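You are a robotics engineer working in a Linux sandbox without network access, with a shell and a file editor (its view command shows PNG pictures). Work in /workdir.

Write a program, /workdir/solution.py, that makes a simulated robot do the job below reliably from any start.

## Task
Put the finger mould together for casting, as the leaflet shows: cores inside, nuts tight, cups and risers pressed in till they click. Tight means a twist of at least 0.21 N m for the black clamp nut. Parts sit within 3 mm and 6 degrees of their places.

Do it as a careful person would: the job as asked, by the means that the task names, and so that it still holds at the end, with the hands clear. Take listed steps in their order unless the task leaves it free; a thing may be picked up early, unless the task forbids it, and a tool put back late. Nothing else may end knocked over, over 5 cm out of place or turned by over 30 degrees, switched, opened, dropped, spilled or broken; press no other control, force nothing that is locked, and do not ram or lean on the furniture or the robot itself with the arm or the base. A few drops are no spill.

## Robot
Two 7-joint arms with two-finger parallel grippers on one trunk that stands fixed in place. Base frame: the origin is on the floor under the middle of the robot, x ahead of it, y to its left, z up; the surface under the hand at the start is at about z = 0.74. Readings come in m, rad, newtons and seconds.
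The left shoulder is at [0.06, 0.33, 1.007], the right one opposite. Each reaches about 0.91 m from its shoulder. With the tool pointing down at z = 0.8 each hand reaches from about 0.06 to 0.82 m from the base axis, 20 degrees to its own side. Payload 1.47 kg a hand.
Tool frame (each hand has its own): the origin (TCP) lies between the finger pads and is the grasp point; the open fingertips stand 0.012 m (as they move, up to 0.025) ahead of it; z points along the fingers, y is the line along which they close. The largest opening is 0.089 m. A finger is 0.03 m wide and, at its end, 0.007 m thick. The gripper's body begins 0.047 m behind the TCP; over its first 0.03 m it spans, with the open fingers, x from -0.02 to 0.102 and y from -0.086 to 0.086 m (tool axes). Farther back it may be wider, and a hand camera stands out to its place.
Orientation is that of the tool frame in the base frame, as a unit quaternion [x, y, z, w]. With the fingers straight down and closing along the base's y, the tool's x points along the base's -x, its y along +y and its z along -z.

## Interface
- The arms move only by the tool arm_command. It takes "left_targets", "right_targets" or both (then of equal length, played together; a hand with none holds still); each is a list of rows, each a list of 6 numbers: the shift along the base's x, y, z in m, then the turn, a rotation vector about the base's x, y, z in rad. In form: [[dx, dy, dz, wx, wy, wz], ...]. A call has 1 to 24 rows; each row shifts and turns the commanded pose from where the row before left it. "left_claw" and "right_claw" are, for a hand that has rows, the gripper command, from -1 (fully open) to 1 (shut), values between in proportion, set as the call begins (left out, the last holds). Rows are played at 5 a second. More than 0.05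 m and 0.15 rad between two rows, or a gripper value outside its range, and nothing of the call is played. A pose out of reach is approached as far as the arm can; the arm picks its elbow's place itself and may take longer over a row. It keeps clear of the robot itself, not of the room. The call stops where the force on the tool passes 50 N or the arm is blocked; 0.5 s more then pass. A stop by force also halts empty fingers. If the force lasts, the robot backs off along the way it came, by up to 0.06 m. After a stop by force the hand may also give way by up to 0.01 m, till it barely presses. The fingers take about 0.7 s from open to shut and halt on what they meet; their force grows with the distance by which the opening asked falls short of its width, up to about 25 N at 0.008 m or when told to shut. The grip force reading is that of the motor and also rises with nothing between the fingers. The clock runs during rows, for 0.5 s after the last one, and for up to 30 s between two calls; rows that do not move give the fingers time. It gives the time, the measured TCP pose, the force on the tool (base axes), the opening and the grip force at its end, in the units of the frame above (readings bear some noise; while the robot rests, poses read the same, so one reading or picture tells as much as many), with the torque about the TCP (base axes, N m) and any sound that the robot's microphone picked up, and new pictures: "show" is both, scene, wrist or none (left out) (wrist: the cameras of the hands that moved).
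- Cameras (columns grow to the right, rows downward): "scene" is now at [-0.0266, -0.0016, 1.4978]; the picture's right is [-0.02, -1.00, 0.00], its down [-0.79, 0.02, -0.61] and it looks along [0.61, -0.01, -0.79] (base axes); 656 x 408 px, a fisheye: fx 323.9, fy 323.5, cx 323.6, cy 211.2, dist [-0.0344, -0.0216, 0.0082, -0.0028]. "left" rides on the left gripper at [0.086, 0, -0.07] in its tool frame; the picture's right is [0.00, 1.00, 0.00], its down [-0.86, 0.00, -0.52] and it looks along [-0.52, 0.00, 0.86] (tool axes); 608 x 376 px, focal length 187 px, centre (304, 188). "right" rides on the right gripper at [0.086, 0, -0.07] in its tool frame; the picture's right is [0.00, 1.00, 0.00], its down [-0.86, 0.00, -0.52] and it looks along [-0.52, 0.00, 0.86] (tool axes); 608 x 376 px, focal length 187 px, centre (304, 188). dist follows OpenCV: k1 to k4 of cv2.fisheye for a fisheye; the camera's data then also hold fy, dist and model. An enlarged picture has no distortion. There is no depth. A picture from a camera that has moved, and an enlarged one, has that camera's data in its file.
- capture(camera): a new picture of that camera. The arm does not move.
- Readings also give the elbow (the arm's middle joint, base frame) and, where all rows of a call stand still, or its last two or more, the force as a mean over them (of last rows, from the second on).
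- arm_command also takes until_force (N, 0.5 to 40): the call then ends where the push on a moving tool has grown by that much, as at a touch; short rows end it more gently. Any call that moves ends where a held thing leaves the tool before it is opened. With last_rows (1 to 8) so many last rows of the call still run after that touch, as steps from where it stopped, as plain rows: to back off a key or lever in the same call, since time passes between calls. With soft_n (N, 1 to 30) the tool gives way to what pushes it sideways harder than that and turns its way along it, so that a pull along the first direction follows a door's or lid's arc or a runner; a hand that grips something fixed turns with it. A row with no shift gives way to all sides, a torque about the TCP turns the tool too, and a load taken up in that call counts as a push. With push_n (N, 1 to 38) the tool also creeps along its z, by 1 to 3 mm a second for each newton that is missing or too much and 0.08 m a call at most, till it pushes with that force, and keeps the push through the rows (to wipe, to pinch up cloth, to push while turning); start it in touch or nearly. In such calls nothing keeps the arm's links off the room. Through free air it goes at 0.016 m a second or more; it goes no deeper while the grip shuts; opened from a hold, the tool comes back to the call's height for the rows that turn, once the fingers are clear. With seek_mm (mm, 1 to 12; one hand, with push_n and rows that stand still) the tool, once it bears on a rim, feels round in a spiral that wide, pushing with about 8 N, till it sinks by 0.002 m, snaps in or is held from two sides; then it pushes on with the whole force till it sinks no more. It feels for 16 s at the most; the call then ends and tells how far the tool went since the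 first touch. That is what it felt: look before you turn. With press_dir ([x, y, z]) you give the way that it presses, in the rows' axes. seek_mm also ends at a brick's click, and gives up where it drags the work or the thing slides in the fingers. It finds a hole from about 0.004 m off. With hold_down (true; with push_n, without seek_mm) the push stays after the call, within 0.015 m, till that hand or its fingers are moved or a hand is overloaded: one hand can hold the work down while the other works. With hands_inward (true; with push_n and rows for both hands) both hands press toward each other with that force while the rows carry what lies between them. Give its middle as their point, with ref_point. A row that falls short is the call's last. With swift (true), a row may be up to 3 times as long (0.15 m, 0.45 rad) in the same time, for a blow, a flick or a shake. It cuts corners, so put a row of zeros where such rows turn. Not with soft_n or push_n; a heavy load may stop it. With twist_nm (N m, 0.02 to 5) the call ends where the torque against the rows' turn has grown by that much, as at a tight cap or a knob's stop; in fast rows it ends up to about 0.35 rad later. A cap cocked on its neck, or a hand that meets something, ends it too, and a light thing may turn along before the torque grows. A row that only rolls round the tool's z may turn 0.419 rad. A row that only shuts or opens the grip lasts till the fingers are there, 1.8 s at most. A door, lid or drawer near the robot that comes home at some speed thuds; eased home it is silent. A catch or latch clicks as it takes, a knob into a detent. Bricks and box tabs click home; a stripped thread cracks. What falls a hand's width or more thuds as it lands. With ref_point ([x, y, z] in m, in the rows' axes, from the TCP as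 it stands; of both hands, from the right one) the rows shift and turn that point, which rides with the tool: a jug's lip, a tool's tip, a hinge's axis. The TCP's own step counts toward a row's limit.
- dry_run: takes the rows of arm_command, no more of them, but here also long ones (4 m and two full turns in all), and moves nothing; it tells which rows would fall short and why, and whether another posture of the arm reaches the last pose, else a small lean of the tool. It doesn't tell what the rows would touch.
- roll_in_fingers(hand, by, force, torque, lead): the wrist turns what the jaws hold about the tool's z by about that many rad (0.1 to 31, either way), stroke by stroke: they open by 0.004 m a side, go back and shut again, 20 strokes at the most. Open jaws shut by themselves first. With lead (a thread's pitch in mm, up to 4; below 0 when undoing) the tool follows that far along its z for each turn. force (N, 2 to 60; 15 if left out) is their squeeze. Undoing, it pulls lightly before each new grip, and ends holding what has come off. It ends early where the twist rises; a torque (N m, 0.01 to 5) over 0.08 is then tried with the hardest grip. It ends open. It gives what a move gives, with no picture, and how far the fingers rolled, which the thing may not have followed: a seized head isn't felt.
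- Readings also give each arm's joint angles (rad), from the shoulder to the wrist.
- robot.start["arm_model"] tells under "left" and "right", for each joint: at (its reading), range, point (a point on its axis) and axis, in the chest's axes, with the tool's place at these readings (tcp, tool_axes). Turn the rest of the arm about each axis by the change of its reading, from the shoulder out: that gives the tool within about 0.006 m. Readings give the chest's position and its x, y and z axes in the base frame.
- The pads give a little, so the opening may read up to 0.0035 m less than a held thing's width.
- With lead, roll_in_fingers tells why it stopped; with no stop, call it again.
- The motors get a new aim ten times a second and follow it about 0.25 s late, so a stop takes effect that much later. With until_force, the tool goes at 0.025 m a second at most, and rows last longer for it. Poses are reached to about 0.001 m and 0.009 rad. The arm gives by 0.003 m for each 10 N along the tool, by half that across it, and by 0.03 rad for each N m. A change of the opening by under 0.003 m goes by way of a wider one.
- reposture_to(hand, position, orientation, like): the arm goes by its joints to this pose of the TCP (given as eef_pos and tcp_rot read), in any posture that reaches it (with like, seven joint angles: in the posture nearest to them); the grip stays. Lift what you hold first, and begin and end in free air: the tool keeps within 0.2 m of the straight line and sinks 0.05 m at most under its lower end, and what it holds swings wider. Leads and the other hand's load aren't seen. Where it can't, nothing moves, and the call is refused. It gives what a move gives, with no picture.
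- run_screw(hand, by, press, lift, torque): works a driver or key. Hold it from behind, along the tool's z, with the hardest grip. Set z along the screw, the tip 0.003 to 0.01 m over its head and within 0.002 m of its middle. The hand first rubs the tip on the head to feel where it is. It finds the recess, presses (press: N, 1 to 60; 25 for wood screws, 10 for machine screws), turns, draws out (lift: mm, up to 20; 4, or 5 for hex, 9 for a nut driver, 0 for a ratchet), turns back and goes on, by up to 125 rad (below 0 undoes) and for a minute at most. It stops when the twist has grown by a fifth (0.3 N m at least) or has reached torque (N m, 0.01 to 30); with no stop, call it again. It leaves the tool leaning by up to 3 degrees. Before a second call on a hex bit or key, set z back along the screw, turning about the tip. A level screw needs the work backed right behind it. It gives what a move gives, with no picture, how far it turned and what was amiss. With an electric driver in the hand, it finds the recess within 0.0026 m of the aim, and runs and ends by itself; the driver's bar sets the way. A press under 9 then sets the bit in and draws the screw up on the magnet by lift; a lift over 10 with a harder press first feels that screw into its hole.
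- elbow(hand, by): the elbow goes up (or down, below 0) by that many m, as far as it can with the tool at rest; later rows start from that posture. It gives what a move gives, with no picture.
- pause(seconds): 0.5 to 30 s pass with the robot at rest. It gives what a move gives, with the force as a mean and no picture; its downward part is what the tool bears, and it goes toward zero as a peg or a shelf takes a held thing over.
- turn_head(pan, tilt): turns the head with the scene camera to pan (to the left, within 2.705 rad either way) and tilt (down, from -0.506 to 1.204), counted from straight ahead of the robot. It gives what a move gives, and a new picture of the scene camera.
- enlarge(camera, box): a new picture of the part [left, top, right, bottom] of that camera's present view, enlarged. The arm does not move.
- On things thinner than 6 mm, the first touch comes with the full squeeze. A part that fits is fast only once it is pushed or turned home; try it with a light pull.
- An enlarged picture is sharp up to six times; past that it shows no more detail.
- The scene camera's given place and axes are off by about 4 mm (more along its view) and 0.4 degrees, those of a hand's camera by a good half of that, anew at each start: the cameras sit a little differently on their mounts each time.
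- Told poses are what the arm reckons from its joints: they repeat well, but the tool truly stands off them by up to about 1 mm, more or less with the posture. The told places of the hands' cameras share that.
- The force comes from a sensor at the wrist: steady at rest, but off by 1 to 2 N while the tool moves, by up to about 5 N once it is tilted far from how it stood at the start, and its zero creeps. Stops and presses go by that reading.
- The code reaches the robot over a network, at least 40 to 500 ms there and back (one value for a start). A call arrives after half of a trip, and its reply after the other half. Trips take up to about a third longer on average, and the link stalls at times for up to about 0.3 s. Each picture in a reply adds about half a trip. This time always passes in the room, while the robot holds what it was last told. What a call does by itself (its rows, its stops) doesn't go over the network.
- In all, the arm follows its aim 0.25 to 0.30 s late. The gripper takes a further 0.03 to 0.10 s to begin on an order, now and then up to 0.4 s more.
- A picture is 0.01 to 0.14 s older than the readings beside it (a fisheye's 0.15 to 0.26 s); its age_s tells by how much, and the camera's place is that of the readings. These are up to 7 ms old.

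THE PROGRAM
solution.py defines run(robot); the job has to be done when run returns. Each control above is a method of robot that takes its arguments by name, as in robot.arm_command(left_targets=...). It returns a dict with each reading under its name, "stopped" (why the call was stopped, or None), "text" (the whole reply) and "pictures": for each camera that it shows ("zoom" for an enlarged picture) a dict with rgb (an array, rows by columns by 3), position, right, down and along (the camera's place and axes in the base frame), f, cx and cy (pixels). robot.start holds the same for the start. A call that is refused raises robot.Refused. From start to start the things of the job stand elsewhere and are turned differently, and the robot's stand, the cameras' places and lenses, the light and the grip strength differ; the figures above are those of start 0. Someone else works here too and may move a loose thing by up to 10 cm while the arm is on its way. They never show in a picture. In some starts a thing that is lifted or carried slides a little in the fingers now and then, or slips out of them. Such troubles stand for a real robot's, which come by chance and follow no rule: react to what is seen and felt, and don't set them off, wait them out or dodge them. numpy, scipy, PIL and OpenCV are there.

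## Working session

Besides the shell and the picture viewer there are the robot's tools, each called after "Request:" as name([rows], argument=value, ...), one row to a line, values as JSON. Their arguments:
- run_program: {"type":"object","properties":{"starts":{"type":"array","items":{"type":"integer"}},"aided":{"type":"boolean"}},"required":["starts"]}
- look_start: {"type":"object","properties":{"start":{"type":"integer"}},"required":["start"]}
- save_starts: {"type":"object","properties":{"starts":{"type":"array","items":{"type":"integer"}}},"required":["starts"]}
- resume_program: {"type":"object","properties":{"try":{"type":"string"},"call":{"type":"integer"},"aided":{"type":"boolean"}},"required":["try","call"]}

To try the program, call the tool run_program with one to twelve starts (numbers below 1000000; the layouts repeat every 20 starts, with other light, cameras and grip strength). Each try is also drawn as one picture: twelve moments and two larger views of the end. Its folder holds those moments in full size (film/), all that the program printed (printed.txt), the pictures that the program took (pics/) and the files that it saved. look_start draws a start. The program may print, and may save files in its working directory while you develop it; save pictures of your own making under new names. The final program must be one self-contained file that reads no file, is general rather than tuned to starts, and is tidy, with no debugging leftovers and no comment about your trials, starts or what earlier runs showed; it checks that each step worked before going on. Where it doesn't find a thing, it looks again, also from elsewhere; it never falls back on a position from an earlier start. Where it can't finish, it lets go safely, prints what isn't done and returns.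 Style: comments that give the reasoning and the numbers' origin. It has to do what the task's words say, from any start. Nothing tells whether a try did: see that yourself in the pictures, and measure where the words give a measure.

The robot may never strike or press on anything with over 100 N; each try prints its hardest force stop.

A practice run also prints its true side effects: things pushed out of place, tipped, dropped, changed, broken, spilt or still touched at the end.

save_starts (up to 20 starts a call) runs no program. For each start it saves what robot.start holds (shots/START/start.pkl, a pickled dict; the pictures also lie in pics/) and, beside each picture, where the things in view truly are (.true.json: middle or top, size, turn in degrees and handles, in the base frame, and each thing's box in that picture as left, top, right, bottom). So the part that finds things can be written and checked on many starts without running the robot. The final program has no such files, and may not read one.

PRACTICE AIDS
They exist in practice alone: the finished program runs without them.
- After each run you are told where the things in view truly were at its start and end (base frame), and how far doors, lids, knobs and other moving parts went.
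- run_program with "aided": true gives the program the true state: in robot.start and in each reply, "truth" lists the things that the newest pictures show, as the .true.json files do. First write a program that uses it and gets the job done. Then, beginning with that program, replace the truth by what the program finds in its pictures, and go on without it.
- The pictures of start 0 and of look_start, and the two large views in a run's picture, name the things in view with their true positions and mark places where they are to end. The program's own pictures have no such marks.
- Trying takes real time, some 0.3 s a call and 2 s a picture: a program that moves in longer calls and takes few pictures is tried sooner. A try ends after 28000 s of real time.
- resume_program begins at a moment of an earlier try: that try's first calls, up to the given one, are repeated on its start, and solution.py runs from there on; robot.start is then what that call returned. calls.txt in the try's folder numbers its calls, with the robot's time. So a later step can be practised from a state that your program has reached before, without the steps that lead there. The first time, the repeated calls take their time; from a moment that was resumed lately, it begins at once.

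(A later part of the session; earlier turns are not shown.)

```bash
cd /workdir; cat src/g_room.py
```

```text
# ---------------------------------------------------------------------------
# What is known of the table, and how it is kept up to date.
# ---------------------------------------------------------------------------

COUNTS = {ORANGE: 1, GREY: 1, DOWEL: 2, CORE: 3, WASHER: 2, NUT: 2, CUP: 3, RISER: 3}
# The stretch of table that the arms can reach.
NEAR_RIGHT, FAR_LEFT = np.array([0.17, -0.52]), np.array([0.84, 0.68])
# The share of its edges that must show in a close view for a thing to count as seen. A small part that lies
# otherwise than it seems to can reach 0.7, so one look at it is trusted only beyond that.
SEEN, SURE = 0.55, 0.74


def fisheye_pixel(picture, point):
    q = np.array([picture[axis] for axis in ("right", "down", "along")]) @ (point - picture["position"])
    angle = np.arctan2(np.hypot(q[0], q[1]), q[2])
    bent = angle * (1 + np.dot(picture["dist"], angle ** np.array([2, 4, 6, 8])))
    return [picture["cx"], picture["cy"]] + picture["f"] * bent * unit(q[:2])


def match(thing, view, others):
    """Fit a thing in a close view, from starts around where it is expected; the nearest good fit counts."""
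    shape, starts = thing.shape, [thing.pose]
    step, rings = (6 * MM, 2) if shape.radius > 0.05 and shape is not CORE else (3 * MM, 1)
    if thing.eye is not None and rings == 1:
        # From afar it can't be told on which level a part stands that is close to an edge.
        levels = np.unique(np.round(Terrain(others).under(thing.skin, 3) - thing.skin[:, 2].min(), 3))
        starts += [slid(thing.pose, thing.middle, thing.eye, rise) for rise in levels if 2 * MM < abs(rise) < 0.025][:3]
        if shape is not CORE and thing.pose[2, 2] < 0.9:
            starts.insert(0, flat(*thing.middle[:2], bottom(shape, thing.pose)))
    fits = []
    for x, y in sorted(product(range(-rings, rings + 1), repeat=2), key=np.linalg.norm):
        fits += [settle(Thing(shape, shifted(T, step * np.array([x, y, 0]))), [view], others, step) for T in starts]
        if best(fits).score > 0.8:
            break
    found = settle(best(fits), [view], others, 1.5 * MM)
    if shape is NUT:
        found = best([settle(Thing(NUT, found.pose @ flat(0, 0, 0, yaw)), [view], others, 1.5 * MM) for yaw in (0, 0.26, -0.26)])
    return found


def share_in_sight(thing, view, others):
    """How much of a thing's outline is in the picture and not hidden."""
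    whole = thing.shape.outline(carry(inverse(thing.pose), view.eye))[0]
    return len(view.edges(thing.shape, thing.pose, others)[0]) / max(len(whole), 1)


def exposed(thing, view, others):
    """The thing with its score lowered if little of it shows: a few edges can be matched anywhere."""
    return Thing(thing.shape, thing.pose, thing.score * min(1, 2.5 * share_in_sight(thing, view, others)))


def match_half(half, view, others):
    """Fit a half that may have fallen onto other things: at any slant up to 0.3 rad, and up to 60 mm higher along
    the line on which it was seen. From afar, even which way round it lies is in doubt."""
    shape, eye = half.shape, view.eye if half.eye is None else half.eye
    slants = [pose(R=turn(axis * angle)) for axis, angle in product((EX, EY), (0.08, -0.08, 0.18, -0.18, 0.3, -0.3))]

    def fitted(T, reach):
        found = exposed(fit_freely(shape, T, [view], others, reach), view, others)
        return found if gap(found.pose, T)[0] < 0.025 and gap(found.pose, T)[1] < 0.25 else Thing(shape, T, 0)

    fits = [exposed(match(half, view, others), view, others)]
    for rise in np.arange(0, 61, 10) * MM:
        if best(fits).score < 0.85:
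            starts = [slid(T, half.middle, eye, TABLE + rise - bottom(shape, T)) for T in [half.pose, *(half.pose @ slants)]]
            fits.append(fitted(best([fitted(T, 8 * MM) for T in starts]).pose, 2 * MM))
    found = best(fits) if best(fits).score > fits[0].score + 0.08 else fits[0]
    if half.eye is None:
        return found
    return best([found, fitted(found.pose @ flat(0, 0, 0, np.pi), 2 * MM)])


def roll_merit(core, view, others):
    """How well a core's roll suits a view. The ribs look much alike any way up, but the head sits 2 mm off the axis."""
    core = fit_freely(CORE, core.pose, [view], others)
    return 2 * core.score + fit(CORE_HEAD, core.pose, [view], 0.3 * MM, 0.01, 1.5 * MM, others=[core, *others]).score


def match_core(core, views, others):
    """Fit a core that was seen from afar. The first view is slanted and shows whether the head sits high or low;
    the second is from above and shows whether it sits to one side."""
    view = views[0]
    ends = carry(core.pose, np.outer([-0.5, 0.5], EY) * CORE_LENGTH)
    poses = np.array(core_poses(*ends, core.eye, 7 * MM) + [core.pose])
    within = cv2.distanceTransform(paints(view.rgb)["blue"], cv2.DIST_L2, 3)
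    within = np.minimum(within, 3 * MM * view.f / np.linalg.norm(view.eye - core.middle))
    merit = lookup(within, view.project(carry_each(poses, np.outer(np.linspace(-0.064, 0.064, 33), EY)))).mean(1)
    fits = []
    for _ in range(4):
        T = poses[merit.argmax()]
        merit[np.abs(poses[:, :3, 3] - T[:3, 3]).max(1) < 3.5 * MM] = -1
        fits += [fit_freely(CORE, R, [view]) for R in rolled(T)]
    # One that fits badly with any face down may lean on something by an edge.
    fits = [fit_freely(CORE, R, [view], others, 2 * MM) for R in rolled(best(fits).pose, 4 if best(fits).score > 0.8 else 12)]
    found = max(fits, key=lambda found: sum(roll_merit(found, view, others) for view in views))
    # Views by two different hands may disagree too much to be fitted together.
    joint = fit_freely(CORE, found.pose, views, others, 2 * MM)
    return joint if joint.score > found.score - 0.12 else found


def match_anyhow(shape, point, views, others, guesses=()):
    """Find a small part that lies within 40 mm of a point, at any slant and height. It is looked for in the second
    view, which is from above; the first, slanted one tells its height. Returns the best fit, however bad."""
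    slanted, above = views
    centre, half = above.on_plane(above.project(point[None]), TABLE)[0, :2], 0.06 * (above.eye[2] - TABLE) / (above.eye[2] - point[2])
    search, colours = Search(mosaic([above], centre - half, centre + half)), paints(above.rgb)
    painted = colours[shape.paint] | colours["black"] * (shape.paint == "grey")
    for other in others:
        search.claim(other, False)
    likeliest = sorted(search.candidates(shape, Terrain(others).under, 2, all_ways), key=lambda guess: -guess.score)

    def weighed(thing):
        # A fit counts for less if it is of another colour or partly out of the picture, and for nothing on a known part.
        body = above.project(carry(thing.pose, shape.body))
        share = min(1, lookup(painted, body[None]).mean() / 0.3) * above.holds(body).mean()
        known = any(np.linalg.norm(other.middle - thing.middle) < 8 * MM for other in others)
        return exposed(Thing(shape, thing.pose, thing.score * share * (not known)), above, others)

    def borne_out(T):
        # The worse of the views counts: chance matches edges in one, but hardly in both. A view that hides
        # the part says nothing against it. Nothing lies under the table's top.
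        scores = [fit(shape, T, [view], 0.5 * MM, 0.01, 1.5 * MM, others=others).score for view in views]
        hidden = share_in_sight(Thing(shape, T), slanted, others) < 0.4
        score = 0.7 * scores[1] if hidden else 0.8 * min(scores) + 0.12 * max(scores)
        return weighed(Thing(shape, T, score * (bottom(shape, T) > TABLE - 4 * MM)))

    firsts = [weighed(fit_freely(shape, guess.pose, [above], others)) for guess in [*guesses, *likeliest[:12]]]
    fits = [Thing(shape, pose(point), 0)]
    for first in sorted(firsts, key=lambda thing: -thing.score)[:4]:
        starts = [slid(first.pose, first.middle, above.eye, rise) for rise in np.arange(-18, 19, 6) * MM]
        joint = best([fit_freely(shape, T, views, others) for T in starts])
        fits += [borne_out(first.pose), borne_out(fit_freely(shape, joint.pose, views, others, 1.5 * MM).pose)]
    return grounded(best(fits), above.eye, others)


class Room:
    def __init__(self, robot):
        state = dict(robot.start)
        self.robot, self.hands = robot, {name: Hand(robot, name, state) for name in SHOULDERS}
        self.fixtures, self.loose, self.refuted, self.vacated = [], [], [], []
        # The mould: its pose, its parts with their poses in its frame, and the same as things in the room.
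        self.mould, self.built, self.assembly = None, [(PLATE, np.eye(4))], []
        # The head camera's true pose is its told one, moved by this.
        self.stand = np.eye(4)
        # The pictures of the first survey, and the search in the latest.
        self.first, self.search = None, None
        # For each kind of part, where one was last handled.
        self.last_known = {}

    @property
    def things(self):
        return self.fixtures + self.assembly + self.loose

    def terrain(self, without=()):
        return Terrain([thing for thing in self.things if thing not in without])

    def around(self, thing, within=0.04):
        """The things that may hide a part of this one."""
        return [other for other in self.things if other is not thing and other.shape is not LEAFLET
                and np.min(other.shape.distance(carry(inverse(other.pose), thing.corners))) < within]

    @property
    def top(self):
        """Which of the mould's parts is the uppermost of the three big ones."""
        return max(k for k, (shape, _) in enumerate(self.built) if shape in (PLATE, ORANGE, GREY))

    def set_mould(self, T):
        """Take the mould's pose from that of its top. The plate is alike both ways round, so it is
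        counted such that the cores' heads point to the robot, or else to its left."""
        yaw = yaw_of(T)
        if self.top == 0 and np.cos(yaw - (-1.9 if self.mould is None else yaw_of(self.mould))) < 0:
            yaw += np.pi
        self.mould = flat(T[0, 3], T[1, 3], TABLE, yaw)
        self.assembly = [Thing(shape, self.mould @ place) for shape, place in self.built]

    def add(self, shape, place):
        self.built.append((shape, place))
        self.assembly.append(Thing(shape, self.mould @ place))

    def replace(self, old, new):
        for things in (self.fixtures, self.loose):
            if old in things:
                things[things.index(old)] = new

    def outstanding(self, shape):
        """How many of these parts are neither in the mould nor in a hand."""
        held = [hand.load.shape for hand in self.hands.values() if hand.load]
        return COUNTS[shape] - ([built for built, _ in self.built] + held).count(shape)

    def use(self, name):
        """The named hand; the other one makes way."""
        for hand in self.hands.values():
            if hand.name != name:
                hand.park(self.terrain())
        self.hands[name].raise_elbow(0.06)
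        return self.hands[name]

    def vantage(self, point, height, across=None, backs=(0.0, 0.04, 0.09)):
        """Bring a hand over a point, if it can with this direction running across its picture.
        The hand may stand back from the point; by 0.086 m, its camera is straight above it."""
        options, terrain, wanted = [], self.terrain(), 0 if across is None else np.arctan2(across[0], -across[1])
        for hand, yaw, back in product(self.hands.values(), wanted + np.arange(12) * np.pi / 6, backs):
            T = hand.above(upright(point - back * heading(yaw), yaw), height, terrain)
            cost = Posture(hand.shoulder, T).strain + 20 * (back + T[2, 3]) + 4 * gap(hand.pose, T)[0]
            options.append((cost + 40 * (across is not None) * abs(np.sin(yaw - wanted)), hand.name, T))
        cost, name, T = min(options, key=lambda option: option[0])
        if np.isinf(cost):
            raise Mishap("no hand can look there")
        self.use(name).travel(T, terrain, OPEN)
        return self.hands[name]

    def survey(self):
        """Take stock of the whole table with the head camera, from eight enlarged pictures."""
        for hand in self.hands.values():
            hand.park(self.terrain())
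        head, pictures = self.robot.turn_head(pan=0.15, tilt=1.0)["pictures"]["scene"], []
        for (x, half), y in product(((0.33, 62), (0.62, 54)), (-0.3, -0.02, 0.26, 0.54)):
            u, v = fisheye_pixel(head, np.array([x, y, TABLE + 0.01]))
            reply = self.robot.enlarge(camera="scene", box=[int(k) for k in (u - half, v - half, u + half, v + half)])
            pictures.append(reply["pictures"]["zoom"])
        self.first, self.search = self.first or pictures, self.search_table(pictures)
        self.take_stock(self.search)

    def search_table(self, pictures):
        return Search(mosaic([View(picture, self.stand) for picture in pictures], NEAR_RIGHT, FAR_LEFT))

    def take_stock(self, search):
        fixtures, loose = [], []
        top, place = self.built[self.top]
        for shape in (RACK, ORANGE, GREY, PLATE, BLOCK):
            if shape is top:
                found = search.large(shape, place[2, 3])
                if found and (self.mould is None or gap(found.pose, self.mould @ place)[0] > 4 * MM):
                    self.set_mould(found.pose)
            elif shape in (RACK, BLOCK):
                fixtures.append(search.large(shape))
            elif shape is not PLATE and self.outstanding(shape):
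                loose.append(search.half(shape, self.refuted))
        if self.mould is None:
            any(self.comb(PLATE, (NEAR_RIGHT + FAR_LEFT) / 2))
        if self.mould is None:
            raise Mishap("the clamp plate isn't to be seen")
        fixtures, loose = [thing for thing in fixtures if thing], [thing for thing in loose if thing]
        leaflet = search.leaflet(self.mould[0, 3] + 0.06)
        bases = fixtures + loose + self.assembly
        fixtures += search.clutter(fixtures[0]) if fixtures and fixtures[0].shape is RACK else []
        loose += self.parts(search, {shape: self.outstanding(shape) for shape in COUNTS}, bases, self.assembly)
        for thing in fixtures + loose + [leaflet] * bool(leaflet):
            thing.eye = search.view.eye
        self.fixtures = self.merged(self.fixtures, fixtures + [leaflet] * bool(leaflet), lambda shape: shape in (RACK, BLOCK, LEAFLET))
        self.loose = self.merged(self.loose, loose, self.outstanding)

    def parts(self, search, wanted, bases, known):
        """The cores and small parts in a search, other than the known ones."""
        for thing in known:
            if thing.shape not in (PLATE, ORANGE, GREY, RACK):
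                search.claim(thing, True)
        bars, found = search.blue_bars(), []
        search.claim_lines()
        for kinds in ((NUT, RISER), (CUP, WASHER, DOWEL)):
            found += search.small({shape: wanted[shape] for shape in kinds if wanted.get(shape)}, bases, self.refuted)
        return found + search.cores(bars, wanted.get(CORE, 0), bases + found)

    @staticmethod
    def merged(old, new, count):
        """The new things; but a close sighting stays if it still fits, and so does a thing that was overlooked."""
        def same(a, b):
            reach = 0.015 if a.shape is CORE else 0.004
            axis = 1 if a.shape.radius > 0.05 else 2
            return a.shape is b.shape and np.linalg.norm(a.middle - b.middle) < reach and a.pose[:3, axis] @ b.pose[:3, axis] > 0.98

        things = [next((known for known in old if known.eye is None and same(known, thing)), thing) for thing in new]
        for known in old:
            alike = [thing for thing in things if thing.shape is known.shape]
            if len(alike) < count(known.shape) and all(np.linalg.norm(thing.middle - known.middle) > 0.02 for thing in alike):
                things.append(known)
        return things

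    def align(self):
        """The head camera's given pose is off by mm. Close looks at the big things tell by how much."""
        afar, close = [], []
        big = [thing for thing in self.things if thing.shape in (PLATE, ORANGE, GREY, RACK, BLOCK)]
        eye = next(thing.eye for thing in self.things if thing.eye is not None)
        for thing in sorted(big, key=lambda thing: -thing.middle[1]):
            hand = self.vantage(thing.middle, 0.06 + 0.8 * thing.shape.radius)
            found = match(thing, hand.look(thing.corners, 16), self.around(thing))
            if found.score > SEEN:
                afar.append(thing.pose[:3, 3])
                close.append(found.pose[:3, 3])
                self.set_mould(found.pose) if thing.shape is PLATE else self.replace(thing, found)

        def stand(x):
            return shifted(turned(np.eye(4), x[3:], eye), x[:3])

        def truly(points, T):
            start, rays = carry(T, eye), (points - eye) @ T[:3, :3].T
            return start + rays * (points[:, 2:] - start[2]) / rays[:, 2:]

        def misfit(x):
            off = truly(np.reshape(afar, (-1, 3)), stand(x)) - np.reshape(close, (-1, 3))
            return np.r_[off[:, :2].ravel() / MM, x[:3] / 0.005, x[3:] / 0.007]

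        self.stand = stand(optimize.least_squares(misfit, np.zeros(6), loss="soft_l1", f_scale=2, x_scale=0.005).x)
        for thing in [thing for thing in self.things if thing.eye is not None]:
            by = truly(thing.middle[None], self.stand)[0] - thing.middle
            self.replace(thing, Thing(thing.shape, shifted(thing.pose, by), thing.score, carry(self.stand, eye)))

    def search_near(self, hand, centre, half):
        """A search in what a hand's camera sees of a square of the table."""
        square = centre * [1, 1, 0] + [(x, y, z) for x, y, z in product((-half, half), (-half, half), (TABLE, TABLE + 0.03))]
        view = hand.look(square)
        view.blinds += [Thing(hand.load.shape, view.tool @ inverse(hand.load.G))] if hand.load else []
        return Search(mosaic([view], centre[:2] - 1.3 * half, centre[:2] + 1.3 * half, max(0.55 * MM, half / 200)))

    def find_near(self, hand, shape, centre, half):
        """Add what a hand's camera finds there of this kind of part. Returns whether there was any."""
        search = self.search_near(hand, centre, half)
        known = [thing for thing in self.things if np.linalg.norm(thing.middle - centre) < 2 * half + thing.shape.radius]
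        if shape in (PLATE, ORANGE, GREY):
            for thing in known:
                search.claim(thing, thing.shape is shape)
            found = [thing for thing in [search.large(shape) if shape is PLATE else search.half(shape, self.refuted)] if thing]
        else:
            bases = [thing for thing in known if thing.shape.radius > 0.05 and thing.shape is not LEAFLET]
            found = self.parts(search, {shape: 2}, bases, known)
        for thing in found:
            thing.eye = search.view.eye
            self.set_mould(thing.pose) if shape is PLATE else self.loose.append(thing)
        return bool(found)

    def comb(self, shape, around):
        """Look for a part with the hands' cameras, which see what is hidden from the head: first around this point
        (x, y), then ever farther from it. Yields after each look."""
        big = shape in (PLATE, ORANGE, GREY)
        columns, spacing, height, half = ((0.42,), 0.24, 0.27, 0.22) if big else ((0.29, 0.47, 0.65), 0.19, 0.16, 0.11)
        grid = sorted(product(columns, np.arange(0.54, -0.45, -spacing)), key=lambda centre: np.linalg.norm(centre - around))
        for x, y in [around, *grid]:
            centre = np.array([x, y, TABLE])
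            try:
                yield self.find_near(self.vantage(centre, height), shape, centre, half)
            except Mishap:
                continue

    def hunt(self, shape):
        """Make sure of all loose parts of one kind. A missing one is looked for where it was last known to be, then
        wherever something new shows near there in the last survey, then all over the table."""
        def complete():
            for part in [part for part in self.loose if part.shape is shape and part.eye is not None]:
                if sum(other.shape is shape and other.eye is None for other in self.loose) >= self.outstanding(shape):
                    self.loose.remove(part)
                else:
                    self.inspect(part)
            return sum(part.shape is shape for part in self.loose) >= self.outstanding(shape)

        def lies_near(point):
            self.loose.append(self.doubt(Thing(shape, pose(point - shape.middle))))
            return complete()

        if complete():
            return
        last = self.last_known.get(shape, self.mould[:3, 3])
        looks, points = (complete() for _ in self.comb(shape, last[:2])), []
        if shape.radius < 0.05:
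            floor = self.terrain().under
            points = [last + (floor(last) + 5 * MM - last[2]) * EZ] + self.search.leftovers(self.search_table(self.first), floor, last)
        return any(map(lies_near, points[:1])) or next(looks, False) or any(map(lies_near, points[1:])) or any(looks)

    def inspect(self, part):
        """Go and look closely at a part whose pose is in doubt. Returns it as it lies, or None."""
        core = part.shape is CORE
        around = part.corners if core else part.middle + 0.045 * np.array([EX, -EX, EY, -EY])
        try:
            if part.shape in (ORANGE, GREY):
                return self.confirm(part, self.sight(self.vantage(part.middle, 0.17), part))
            views = [self.vantage(part.middle, 0.07, part.pose[:3, 1] if core else None, backs).look(around, 20)
                     for backs in ((-0.02, 0.01, 0.03), (0.07, 0.09))]
        except Mishap:
            return self.refute(part)
        others = self.around(part, 0.04 if core else 0.09)
        return self.confirm(part, match_core(part, views, others) if core else match_anyhow(part.shape, part.middle, views, others, [part]))

    def doubt(self, part):
        """Have a part count as not yet seen closely. Returns it."""
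        part.eye = part.middle + EZ if part.eye is None else part.eye
        return part

    def sight(self, hand, thing):
        """Look at a part from where the hand is, and at its neighbours. Returns the best fit for the part."""
        near = [other for other in self.loose if other.eye is not None and other.shape.radius < 0.05
                and np.linalg.norm(other.middle - thing.middle) < 0.05 and other is not thing]
        view = hand.look(np.vstack([part.corners for part in [thing] + near]), 12)
        for other in near:
            found = match(other, view, self.around(other))
            if found.score > SURE and len(view.edges(other.shape, found.pose)[0]) > 40:
                self.replace(other, grounded(found, view.eye, self.around(other)))
        others = self.around(thing)
        found = match_half(thing, view, others) if thing.shape in (ORANGE, GREY) else exposed(match(thing, view, others), view, others)
        return grounded(found, view.eye, others)

    def confirm(self, thing, found):
        """Put a close fit in a part's stead, if it is good enough. Returns it, or None."""
        if found.score < SEEN:
            return self.refute(thing)
        self.replace(thing, found)
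        return found

    def refute(self, thing):
        self.loose.remove(thing)
        self.refuted.append(thing)

    def sight_mould(self, hand, rough=False):
        """Find the mould from where the hand is. Returns whether it was near to where it was expected.
        A rough view, past a half in the hand, errs by up to 3 mm and only tells whether it has been moved."""
        top, place = self.assembly[self.top], self.built[self.top][1]
        view = hand.look(top.corners)
        view.blinds += [Thing(hand.load.shape, view.tool @ inverse(hand.load.G))] if hand.load else []
        found = match(top, view, self.assembly[self.top + 1:])
        if found.score > SEEN:
            if not rough or np.abs(found.corners - top.corners).max() > 4 * MM:
                self.set_mould(found.pose)
            return True
        hand.lift(0.1)
        found = self.search_near(hand, top.middle, 0.22).large(top.shape, place[2, 3])
        if not found:
            raise Mishap("the mould isn't where it was")
        self.set_mould(found.pose)
        return False

    def spots(self, without, shunning):
        """Free, level places on the table or the rack's board, away from these points. The table's edges
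        aren't known, so only the stretch between the big things counts."""
        feet = [carry(thing.pose, [(0, -0.2, 0), (0, 0.2, 0)]) if thing.shape is LEAFLET else thing.middle + 0.7 * (thing.corners - thing.middle)
                for thing in self.things + self.vacated if thing.shape in (PLATE, ORANGE, GREY, RACK, BLOCK, LEAFLET)]
        inside = np.zeros(Terrain.SIZE, np.uint8)
        cv2.fillConvexPoly(inside, cv2.convexHull((np.vstack(feet)[:, :2] / MM - Terrain.FIRST)[:, ::-1].astype(np.int32)), 1)
        heights = self.terrain(without).map(0)
        even = (cv2.morphologyEx(heights, cv2.MORPH_GRADIENT, disc(1)) < 0.3 * MM) & (heights < TABLE + 9.6 * MM)
        room = cv2.distanceTransform(inside * even, cv2.DIST_L2, 3)
        for point, radius in shunning:
            cv2.circle(room, (point[:2] / MM - Terrain.FIRST)[::-1].astype(int).tolist(), int(radius / MM), 0, -1)
        spots = []
        while room.max() > 24 and len(spots) < 30:
            i, j = np.unravel_index(room.argmax(), room.shape)
            spots.append(np.r_[(Terrain.FIRST + [i, j]) * MM, heights[i, j]])
            cv2.circle(room, (int(j), int(i)), 60, 0, -1)
        return spots
```

```bash
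cd /workdir; cat src/f_plan.py; cat src/c_vision.py
```

```text
# ---------------------------------------------------------------------------
# Planning: which hand takes a part, how, and whether it must be set down and
# taken anew on the way. Hands always come and go straight up and down.
# ---------------------------------------------------------------------------

# Room beside the part for each finger as it comes, and as it lets go.
SLACK_TO_TAKE, SLACK_TO_LEAVE = 4 * MM, 3 * MM
# Beyond this the wrist comes down to the table.
MOST_TILT = np.radians(51)
# Costs: of a grasp that only keeps each of the MARGINS, and of setting a part down to take it anew.
CROWDING, REGRASP = np.array([6, 2.5, 1, 0.3, 0]), 6


class Grip:
    """A way to hold a part: the middle of the fingertips (mm), the way the fingers point and the line on which
    they close, in the part's frame. With a final grip the part can be put into the mould."""

    def __init__(self, tip, way, closing, width, cost=0.0, final=True):
        self.width, self.cost, self.final = width * MM, cost, final
        self.G = pose(np.array(tip) * MM - way * ahead(self.width), np.array([np.cross(closing, way), closing, way]).T)


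def round_grips(width, most, table):
    """Grips across a round part. Each row has the angle between the fingers and the axis, how far the pads' one
    corner reaches past the axis, the height of their lowest corner, and the cost. The pads are 31 mm wide.
    Up to the angle most, a grip will do for putting the part in; a nut can only be spun about the tool's axis."""
    grips = []
    for angle, past, low, cost in table:
        sine, cosine = np.sin(np.radians(angle)), np.cos(np.radians(angle))
        tip = (15.5 * abs(cosine) - past, 0, low + 15.5 * sine)
        grips += [Grip(tip, -np.array([sine, 0, cosine]), side * EY, width, cost, angle <= most) for side in (1, -1)]
    return grips


def core_grips():
    # Only the head stands out of the mould. It is best held with the camera over the core's length.
    grips = []
    for (pitch, y), side in product([(0, -60), (0, -51), (0.2, -59), (-0.2, -61), (0.42, -58), (-0.42, -62)], (1, -1)):
        cost = 1.5 * (side < 0) + 2 * abs(pitch) + 0.5 * (y > -55)
        grips.append(Grip((0, y, 4 + 3 * abs(pitch)), turn(EX * pitch) @ -EZ, side * EX, 16, cost))
    # Any way up, it can be moved by three of its ribs.
    for y, side in product((-19, 4, 26), (1, -1)):
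        for way, closing, width in ((EZ, EX, 12.4), (-EZ, EX, 12.4), (EX, EZ, 10), (-EX, EZ, 10)):
            grips.append(Grip(3 * way + y * EY, way, side * closing, width, 0.3 + abs(y + 19) / 40, False))
    # To roll it, a corner of the head is held end to end, just short of the neck (4.9 mm from the axis).
    for angle, side in product(np.radians([45, -45, 135, -135]), (1, -1)):
        out = turn(EY * angle) @ EZ
        tip = 6.2 * out - 58 * EY + 3 * out * [1, 0, -1]
        grips.append(Grip(tip, -out, side * EY, 16, 1 + 3 * (out[2] < 0), False))
    return grips


def end_grips(length, past):
    """A peg that lies along a wall can still be held end to end."""
    return [Grip((-past, 0, length / 2), -EX, side * EZ, length, 2.5, False) for side in (1, -1)]


# Standing parts are held by their upper end, which stays out of the mould. Lying ones are held at a slant with a
# corner of the pads, so that the hand leans about as far to take them as to set them upright. Past 90 degrees
# the grips are for a part that stands on its head.
EARS = [Grip((85 * side, 0, 2), -EZ, side * EY, 38) for side in (1, -1)]
GRIPS = {
    ORANGE: EARS, GREY: EARS, CORE: core_grips(),
    DOWEL: round_grips(10, 40, [(0, 15.5, 21, 0), (20, 21, 20, 0.3), (35, 17.4, 19, 0.6), (40, 3.9, 9, 1),
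                                (90, 3.9, 2.5, 1), (90, 3.9, 18, 2)]) + end_grips(36, 3.4),
    WASHER: round_grips(28, 15, [(0, 15.5, 1.5, 0), (0, 25, 1.5, 1.5), (15, 23, 1.3, 1)]),
    NUT: round_grips(29.6, 0, [(0, 15.5, 8, 0), (20, 20, 5, 0.5), (42, 12, 1.5, 1), (90, 8, -2.5, 1), (138, 12, -2.3, 1)]),
    CUP: round_grips(26.9, 35, [(0, 15.5, 22, 0), (20, 21, 19, 0.3), (35, 12, 14, 0.5), (68, 9, 14, 1), (68, 9, 2, 2), (135, 12, 13.5, 1)]),
    RISER: round_grips(12.9, 43, [(0, 15.5, 26, 0), (20, 21, 24, 0.3), (35, 17.4, 22, 0.6), (43, 5.3, 12, 1),
                                  (90, 5.3, 10, 1), (90, 5.3, -8, 2), (90, 5.3, 26, 2), (137, 5.3, 8, 2)]) + end_grips(42.9, 4.5)}


def twins(shape):
    """The turns after which a part looks the same."""
    turns = spun(np.eye(4), {ORANGE: 1, GREY: 1, CORE: 1, NUT: 8}.get(shape, 24))
    ends = [np.eye(4)] + [turned(np.eye(4), EX * np.pi, shape.middle)] * (shape is DOWEL)
    return np.array([end @ T for end in ends for T in turns])


def ways_to_rest(shape):
    """Poses in which a part may be left on the table, each with three in which it may be let go for that:
    a core or a cup that leans a little settles by itself, which spares the hand some tilt."""
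    ways = []
    for tilt in TILTS.get(shape, (0,))[:4 if shape is CORE else 2]:
        leans = (0, 14, -14) if shape is CORE else (0, 10, 21) if tilt and shape is CUP else (0, 0, 0)
        count = 12 if tilt or shape in (CORE, ORANGE, GREY) else 1
        ways += zip(*(spun(resting(shape, tilt + lean), count) for lean in leans))
    return np.array(ways)


def crowding(tools, grip, slack, terrain):
    """The cost of the room that the gripper has at each of these poses; infinite where it has none."""
    points, room = gripper(grip.width, grip.width + 2 * slack)
    points = carry_each(np.float32(tools), np.float32(points))
    cost, left = np.full(len(tools), np.inf), np.arange(len(tools))
    for level in range(len(MARGINS)):
        left = left[np.all(points[left, :, 2] - room > terrain.under(points[left], level), 1)]
        cost[left] = CROWDING[level]
    return cost


class Move:
    """A hand with a grip on a part at pose T, and the cost of all that is then still to do."""

    def __init__(self, cost, hand, grip, T, final=False):
        self.cost, self.hand, self.grip, self.T, self.final = cost, hand, grip, T, final
        self.tool = T @ grip.G


class Planner:
    """The cheapest chain of grips that takes a part to the goal; with no goal, to any free place (of those given)."""

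    def __init__(self, shape, goal, terrain, spots, shunned):
        self.shape, self.goal, self.terrain, self.spots, self.shunned = shape, goal, terrain, spots, shunned
        self.grips, self.widened = GRIPS[shape], False
        # For each hand and grip: the cost from holding the part so, where it goes next, and whether that is the goal.
        size = len(SHOULDERS), len(self.grips)
        self.cost, self.next, self.final = np.full(size, np.inf), np.zeros((*size, 4, 4)), np.zeros(size, bool)
        if goal is not None:
            costs, poses = self.rate((goal @ twins(shape))[None], SLACK_TO_LEAVE, 2.5)
            self.cost, self.next = np.where([grip.final for grip in self.grips], costs[0], np.inf), poses[0]
            self.final[:] = True

    def rate(self, poses, slack, tilt_cost):
        """For each row of a part's poses, each hand and each grip: the least cost in the row, and its pose."""
        costs = np.full((*poses.shape[:2], len(SHOULDERS), len(self.grips)), np.inf)
        for g, grip in enumerate(self.grips):
            tools = poses @ grip.G
            tilt = np.arccos(np.clip(-tools[..., 2, 2], -1, 1))
            # With one finger much lower than the other, the lower one meets the ground first.
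            fair = (tilt < MOST_TILT) & (np.abs(tools[..., 2, 1]) < 0.47)
            tools = tools[fair]
            cost = crowding(tools, grip, slack, self.terrain) + tilt_cost * (tilt[fair] / (np.pi / 4)) ** 2
            for h, (name, shoulder) in enumerate(SHOULDERS.items()):
                total = cost + Posture(shoulder, tools).strain
                for hand, T, penalty in self.shunned:
                    near = (np.linalg.norm(tools[:, :3, 3] - T[:3, 3], axis=1) < 0.012) & (np.sum(tools[:, :3, :3] * T[:3, :3], (1, 2)) > 2.9)
                    total[near & (hand == name)] += penalty
                costs[fair, h, g] = total
        return costs.min(1), poses[np.arange(len(poses))[:, None, None], costs.argmin(1)]

    def widen(self):
        """Add the chains that lead over free places of the table, with up to three changes of grip."""
        self.widened, shape = True, self.shape
        ways = ways_to_rest(shape)
        leaving = np.array([pose(spot) @ ways for spot in self.spots()]).reshape(-1, 3, 4, 4)
        under = self.terrain.under(carry_each(leaving[:, 0], shape.skin[::max(1, len(shape.skin) // 150)]), -1)
        leaving = leaving[np.ptp(under, axis=1) < 0.3 * MM]
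        if not len(leaving):
            return
        stops, turns = leaving[:, 0], twins(shape)
        take = self.rate(stops[:, None] @ turns, SLACK_TO_TAKE, 1.5)[0] + [grip.cost for grip in self.grips]
        leaving = leaving if shape in (CORE, CUP) else leaving[:, :1]
        put, poses = self.rate((leaving[:, :, None] @ turns).reshape(len(stops), -1, 4, 4), SLACK_TO_LEAVE, 1.5)
        # Pegs stand on feet of 5 to 7 mm.
        put += REGRASP + 3 * (shape in (DOWEL, CUP, RISER)) * (stops[:, 2, 2, None, None] > 0.9)
        for _ in range(3):
            onward = (take + (0 if self.goal is None else self.cost)).min((1, 2))
            total = put + onward[:, None, None]
            better = total.min(0) < self.cost
            self.next[better] = np.take_along_axis(poses, total.argmin(0)[None, ..., None, None], 0)[0][better]
            self.cost[better], self.final[better] = total.min(0)[better], False

    def grasps(self, T):
        """For each hand and grip, the cost of taking the part at T, and which of its twin poses that is meant for."""
        costs, poses = self.rate((T @ twins(self.shape))[None], SLACK_TO_TAKE, 1.5)
        return costs[0] + [grip.cost for grip in self.grips], poses[0]

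    def take(self, T, ready=None):
        """How to take the part that lies at T. A hand that is there already is changed only for a clear gain."""
        costs, poses = self.grasps(T)
        costs += [[2.5 * (ready not in (None, name))] for name in SHOULDERS]
        if not self.widened and (costs + self.cost).min() > REGRASP + costs.min():
            self.widen()
        h, g = np.unravel_index((costs + self.cost).argmin(), costs.shape)
        return Move((costs + self.cost)[h, g], list(SHOULDERS)[h], self.grips[g], poses[h, g])

    def put(self, hand, grip):
        """Where a part that is held so should go."""
        h, g = list(SHOULDERS).index(hand), self.grips.index(grip)
        if not self.widened and self.cost[h, g] > REGRASP:
            self.widen()
        return Move(self.cost[h, g], hand, grip, self.next[h, g], self.final[h, g])


# ---------------------------------------------------------------------------
# Seeing: a shape is first matched roughly on a level plane, then its pose is
# fitted to the edges in one or more pictures.
# ---------------------------------------------------------------------------

# Sideways clearances by which grasps are ranked: from a close fit up to ample room.
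MARGINS = np.array([0, 1.5, 3, 6, 11]) * MM


def disc(radius):
    reach = np.arange(-int(radius), int(radius) + 1)
    return (np.hypot(*np.meshgrid(reach, reach)) <= radius + 0.01).astype(np.uint8)


def lookup(image, uv):
    uv = np.asarray(uv, np.float32)
    return cv2.remap(image, uv[..., 0], uv[..., 1], cv2.INTER_LINEAR)


def slopes(rgb, blur):
    """Each colour's slope along the columns and rows, as a share of the brightness there."""
    smooth = cv2.GaussianBlur(rgb.astype(np.float32), (0, 0), blur)
    level = cv2.blur(smooth.mean(2), (9, 9))[..., None] + 25
    # Soft shadows and shading have slopes too; taking off the wider mean leaves the sharp ones.
    sharp = smooth - 0.8 * cv2.GaussianBlur(smooth, (0, 0), 3 * blur + 1)
    return [cv2.Sobel(sharp, cv2.CV_32F, dx, 1 - dx, scale=1 / 8) / level for dx in (1, 0)]


class View:
    """An undistorted picture and the pose of its camera (right, down, along)."""

    def __init__(self, picture, stand=np.eye(4), blinds=()):
        axes = Rotation.from_matrix(np.array([picture[k] for k in ("right", "down", "along")]).T).as_matrix()
        self.told = pose(picture["position"], axes)
        self.frame = stand @ self.told
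        self.rgb, self.f = picture["rgb"], picture["f"]
        self.centre = np.array([picture["cx"], picture["cy"]]) - 0.5
        self.size = np.array(self.rgb.shape[1::-1])
        self.blinds = list(blinds)

    @cached_property
    def slopes(self):
        return slopes(self.rgb, 1.0)

    @cached_property
    def faint(self):
        """The slope that the picture's grain alone reaches."""
        return max(0.004, 3 * np.median(np.linalg.norm(self.slopes[0][::3, ::3], axis=2)))

    @property
    def eye(self):
        return self.frame[:3, 3]

    def project(self, points):
        q = (points - self.eye) @ self.frame[:3, :3]
        return self.centre + self.f * q[..., :2] / np.maximum(q[..., 2:], 1e-3)

    def on_plane(self, uv, height):
        rays = np.c_[(uv - self.centre) / self.f, np.ones(len(uv))] @ self.frame[:3, :3].T
        return self.eye + rays * (height - self.eye[2]) / rays[:, 2:]

    def holds(self, uv, margin=4):
        return np.all((uv > margin) & (uv < self.size - 1 - margin), -1)

    def hidden(self, points, others=()):
        """Whether the camera's own fingers or other things hide these points."""
        hidden = np.zeros(len(points), bool)
        for thing in [*self.blinds, *others]:
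            back = inverse(thing.pose)
            hidden |= thing.shape.hides(carry(back, points), carry(back, self.eye))
        return hidden

    def edges(self, shape, T, others=()):
        points, tangents, weight = shape.outline(carry(inverse(T), self.eye))
        points, tangents = carry(T, points), tangents @ T[:3, :3].T
        seen = self.holds(self.project(points)) & ~self.hidden(points, others)
        return points[seen], tangents[seen], weight[seen]

    def snap(self, points, tangents, reach):
        """For each model point the likeliest edge across it: normals, shifts (px), trust (0 to 1)."""
        uv = self.project(points)
        along = unit(self.project(points + 0.1 * MM * tangents) - uv)
        normal = along[:, ::-1] * [1, -1]
        step = 0.5 if reach < 8 else 1.0
        s = np.arange(-np.ceil(reach / step) - 1, np.ceil(reach / step) + 2) * step
        spots = uv[:, None] + normal[:, None] * s[:, None]
        du, dv = (sum(lookup(g, spots + k * along[:, None]) for k in (-1.5, 0, 1.5)) / 3 for g in self.slopes)
        across = np.linalg.norm(du * normal[:, :1, None] + dv * normal[:, 1:, None], axis=2)
        lengthwise = np.linalg.norm(du * along[:, :1, None] + dv * along[:, 1:, None], axis=2)
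        left, mid, right = across[:, :-2], across[:, 1:-1], across[:, 2:]
        strength = np.maximum(mid - 1.5 * lengthwise[:, 1:-1], 0) * ((mid >= left) & (mid > right))
        # Sharpening leaves weak echoes beside a strong edge; they must not count as edges.
        strength *= mid > 0.4 * ndimage.maximum_filter1d(mid, int(9 / step), axis=1)
        trust = strength ** 2 / (strength ** 2 + (1.5 * self.faint) ** 2)
        best = np.argmax(trust * strength ** 0.2 * np.exp(-(s[1:-1] / reach) ** 2), 1)
        a, b, c, trust = (v[np.arange(len(uv)), best] for v in (left, mid, right, trust))
        shift = s[1:-1][best] + step * np.clip(0.5 * (c - a) / np.maximum(2 * b - a - c, 1e-9), -1, 1)
        return normal, shift, trust


class Thing:
    """A shape at a pose, and the share of its edges that the pictures bear out. As long as it has only
    been seen from afar, eye tells from where: its place is least sure along that line."""

    def __init__(self, shape, T, score=1.0, eye=None):
        self.shape, self.pose, self.score, self.eye = shape, T, score, eye

    @property
    def middle(self):
        return carry(self.pose, self.shape.middle)

    @property
    def corners(self):
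        return carry(self.pose, np.vstack([solid.corners for solid in self.shape.solids]))

    @property
    def skin(self):
        return carry(self.pose, self.shape.skin)

    @cached_property
    def roofs(self):
        """The first cell of a 1 mm grid, and the heights of its top on that grid for each of the MARGINS."""
        def cells(points, spare):
            return (np.round(points[:, :2].min(0) / MM - spare).astype(int), np.round(points[:, :2].max(0) / MM + spare).astype(int))

        first, last = cells(self.corners, MARGINS[-1] / MM + 3)
        top = np.zeros(last - first, np.float32)
        for solid in self.shape.solids:
            low, high = cells(carry(self.pose, solid.corners), 2)
            feet = np.moveaxis(np.mgrid[low[0]:high[0], low[1]:high[1], :1][..., 0], 0, -1) * MM
            patch = top[tuple(map(slice, low - first, high - first))]
            patch[:] = np.maximum(patch, solid.roof(carry(inverse(self.pose), feet), self.pose[2, :3]))
        return first, [cv2.dilate(top, disc(margin / MM)) for margin in MARGINS]


class Terrain:
    """The height of the table and of what stands on it, as a map with 1 mm cells."""
    FIRST, SIZE = np.array([0, -800]), np.array([1000, 1700])

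    def __init__(self, things):
        self.things, self.maps = things, {}

    def map(self, level):
        if level not in self.maps:
            self.maps[level] = np.full(self.SIZE, TABLE, np.float32)
            for first, roofs in (thing.roofs for thing in self.things):
                first = first - self.FIRST
                low, high = np.clip([first, first + roofs[level].shape], 0, self.SIZE)
                if np.all(high > low):
                    patch = self.maps[level][tuple(map(slice, low, high))]
                    patch[:] = np.maximum(patch, roofs[level][tuple(map(slice, low - first, high - first))])
        return self.maps[level]

    def under(self, points, level=0):
        """The height under each point, with all things grown sideways by MARGINS[level]."""
        i, j = (np.clip(points[..., k] / MM + 0.5 - self.FIRST[k], 0, self.SIZE[k] - 1).astype(int) for k in (0, 1))
        return self.map(level)[i, j]


def fit(shape, start, views, loose, swing, reach=3 * MM, axes=np.eye(3), pivot=None, others=(), prior=None):
    """Fit a pose to the edges. loose (m) and swing (rad) tell how far, along and about the given
    axes, it may stray from the prior; reach is how far off the start's edges may be."""
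    prior = start if prior is None else prior
    pivot = shape.middle if pivot is None else pivot
    stiff = np.zeros((6, 6))
    stiff[:3, :3] = axes.T / (np.ones(3) * loose)[:, None]
    stiff[3:, 3:] = axes.T / (np.ones(3) * swing)[:, None]
    scales = [v.f / np.linalg.norm(v.eye - carry(start, shape.middle)) for v in views]
    T = start
    for stage in reach * np.array([1, 0.7, 0.45, 0.25, 0.12, 0]):
        about = carry(T, pivot)
        rows, shifts, weights, widths, shown = [], [], [], [], []
        for view, scale in zip(views, scales):
            points, tangents, weight = view.edges(shape, T, others)
            if len(points) < 8:
                continue
            width = max(stage * scale, 1.5, 0.4 * MM * scale)
            normal, shift, trust = view.snap(points, tangents, width)
            uv = view.project(points)
            pull = np.stack([np.sum((view.project(points + 1e-5 * e) - uv) * normal, 1) for e in np.eye(3)], 1) / 1e-5
            # Edges err together (blur, bevels), so a picture counts as 20 readings of 0.1 mm + 0.3 px.
            noise = 0.3 + 0.1 * MM * scale
            rows.append(np.hstack([pull, np.cross(points - about, pull)]) / noise)
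            shifts.append(shift / noise)
            weights.append(weight * trust * min(1, 20 / weight.sum()))
            widths.append(np.full(len(points), 0.4 * width / noise))
            close = np.abs(shift) < 1.0 + 0.25 * MM * scale
            shown.append([np.sum(weight * np.minimum(1, 1.4 * trust) * close), weight.sum()])
        if not rows:
            return Thing(shape, start, 0.0)
        J, r, w, c = np.vstack(rows), *map(np.concatenate, (shifts, weights, widths))
        stray = np.r_[about - carry(prior, pivot), rotvec(T[:3, :3] @ prior[:3, :3].T)]
        x = np.zeros(6)
        for tighten in (2, 1.4, 1, 1):
            W = J.T * (w / (1 + ((r - J @ x) / (c * tighten)) ** 2) ** 2)
            # A little damping keeps a weakly seen direction from leaping.
            damping = np.diag([1 / reach] * 3 + [shape.radius / reach] * 3) ** 2
            x = np.linalg.solve(W @ J + stiff.T @ stiff + damping, W @ r - stiff.T @ stiff @ stray)
        T = shifted(turned(T, x[3:], about), x[:3])
    matched, total = np.sum(shown, 0)
    return Thing(shape, T, matched / total)
```

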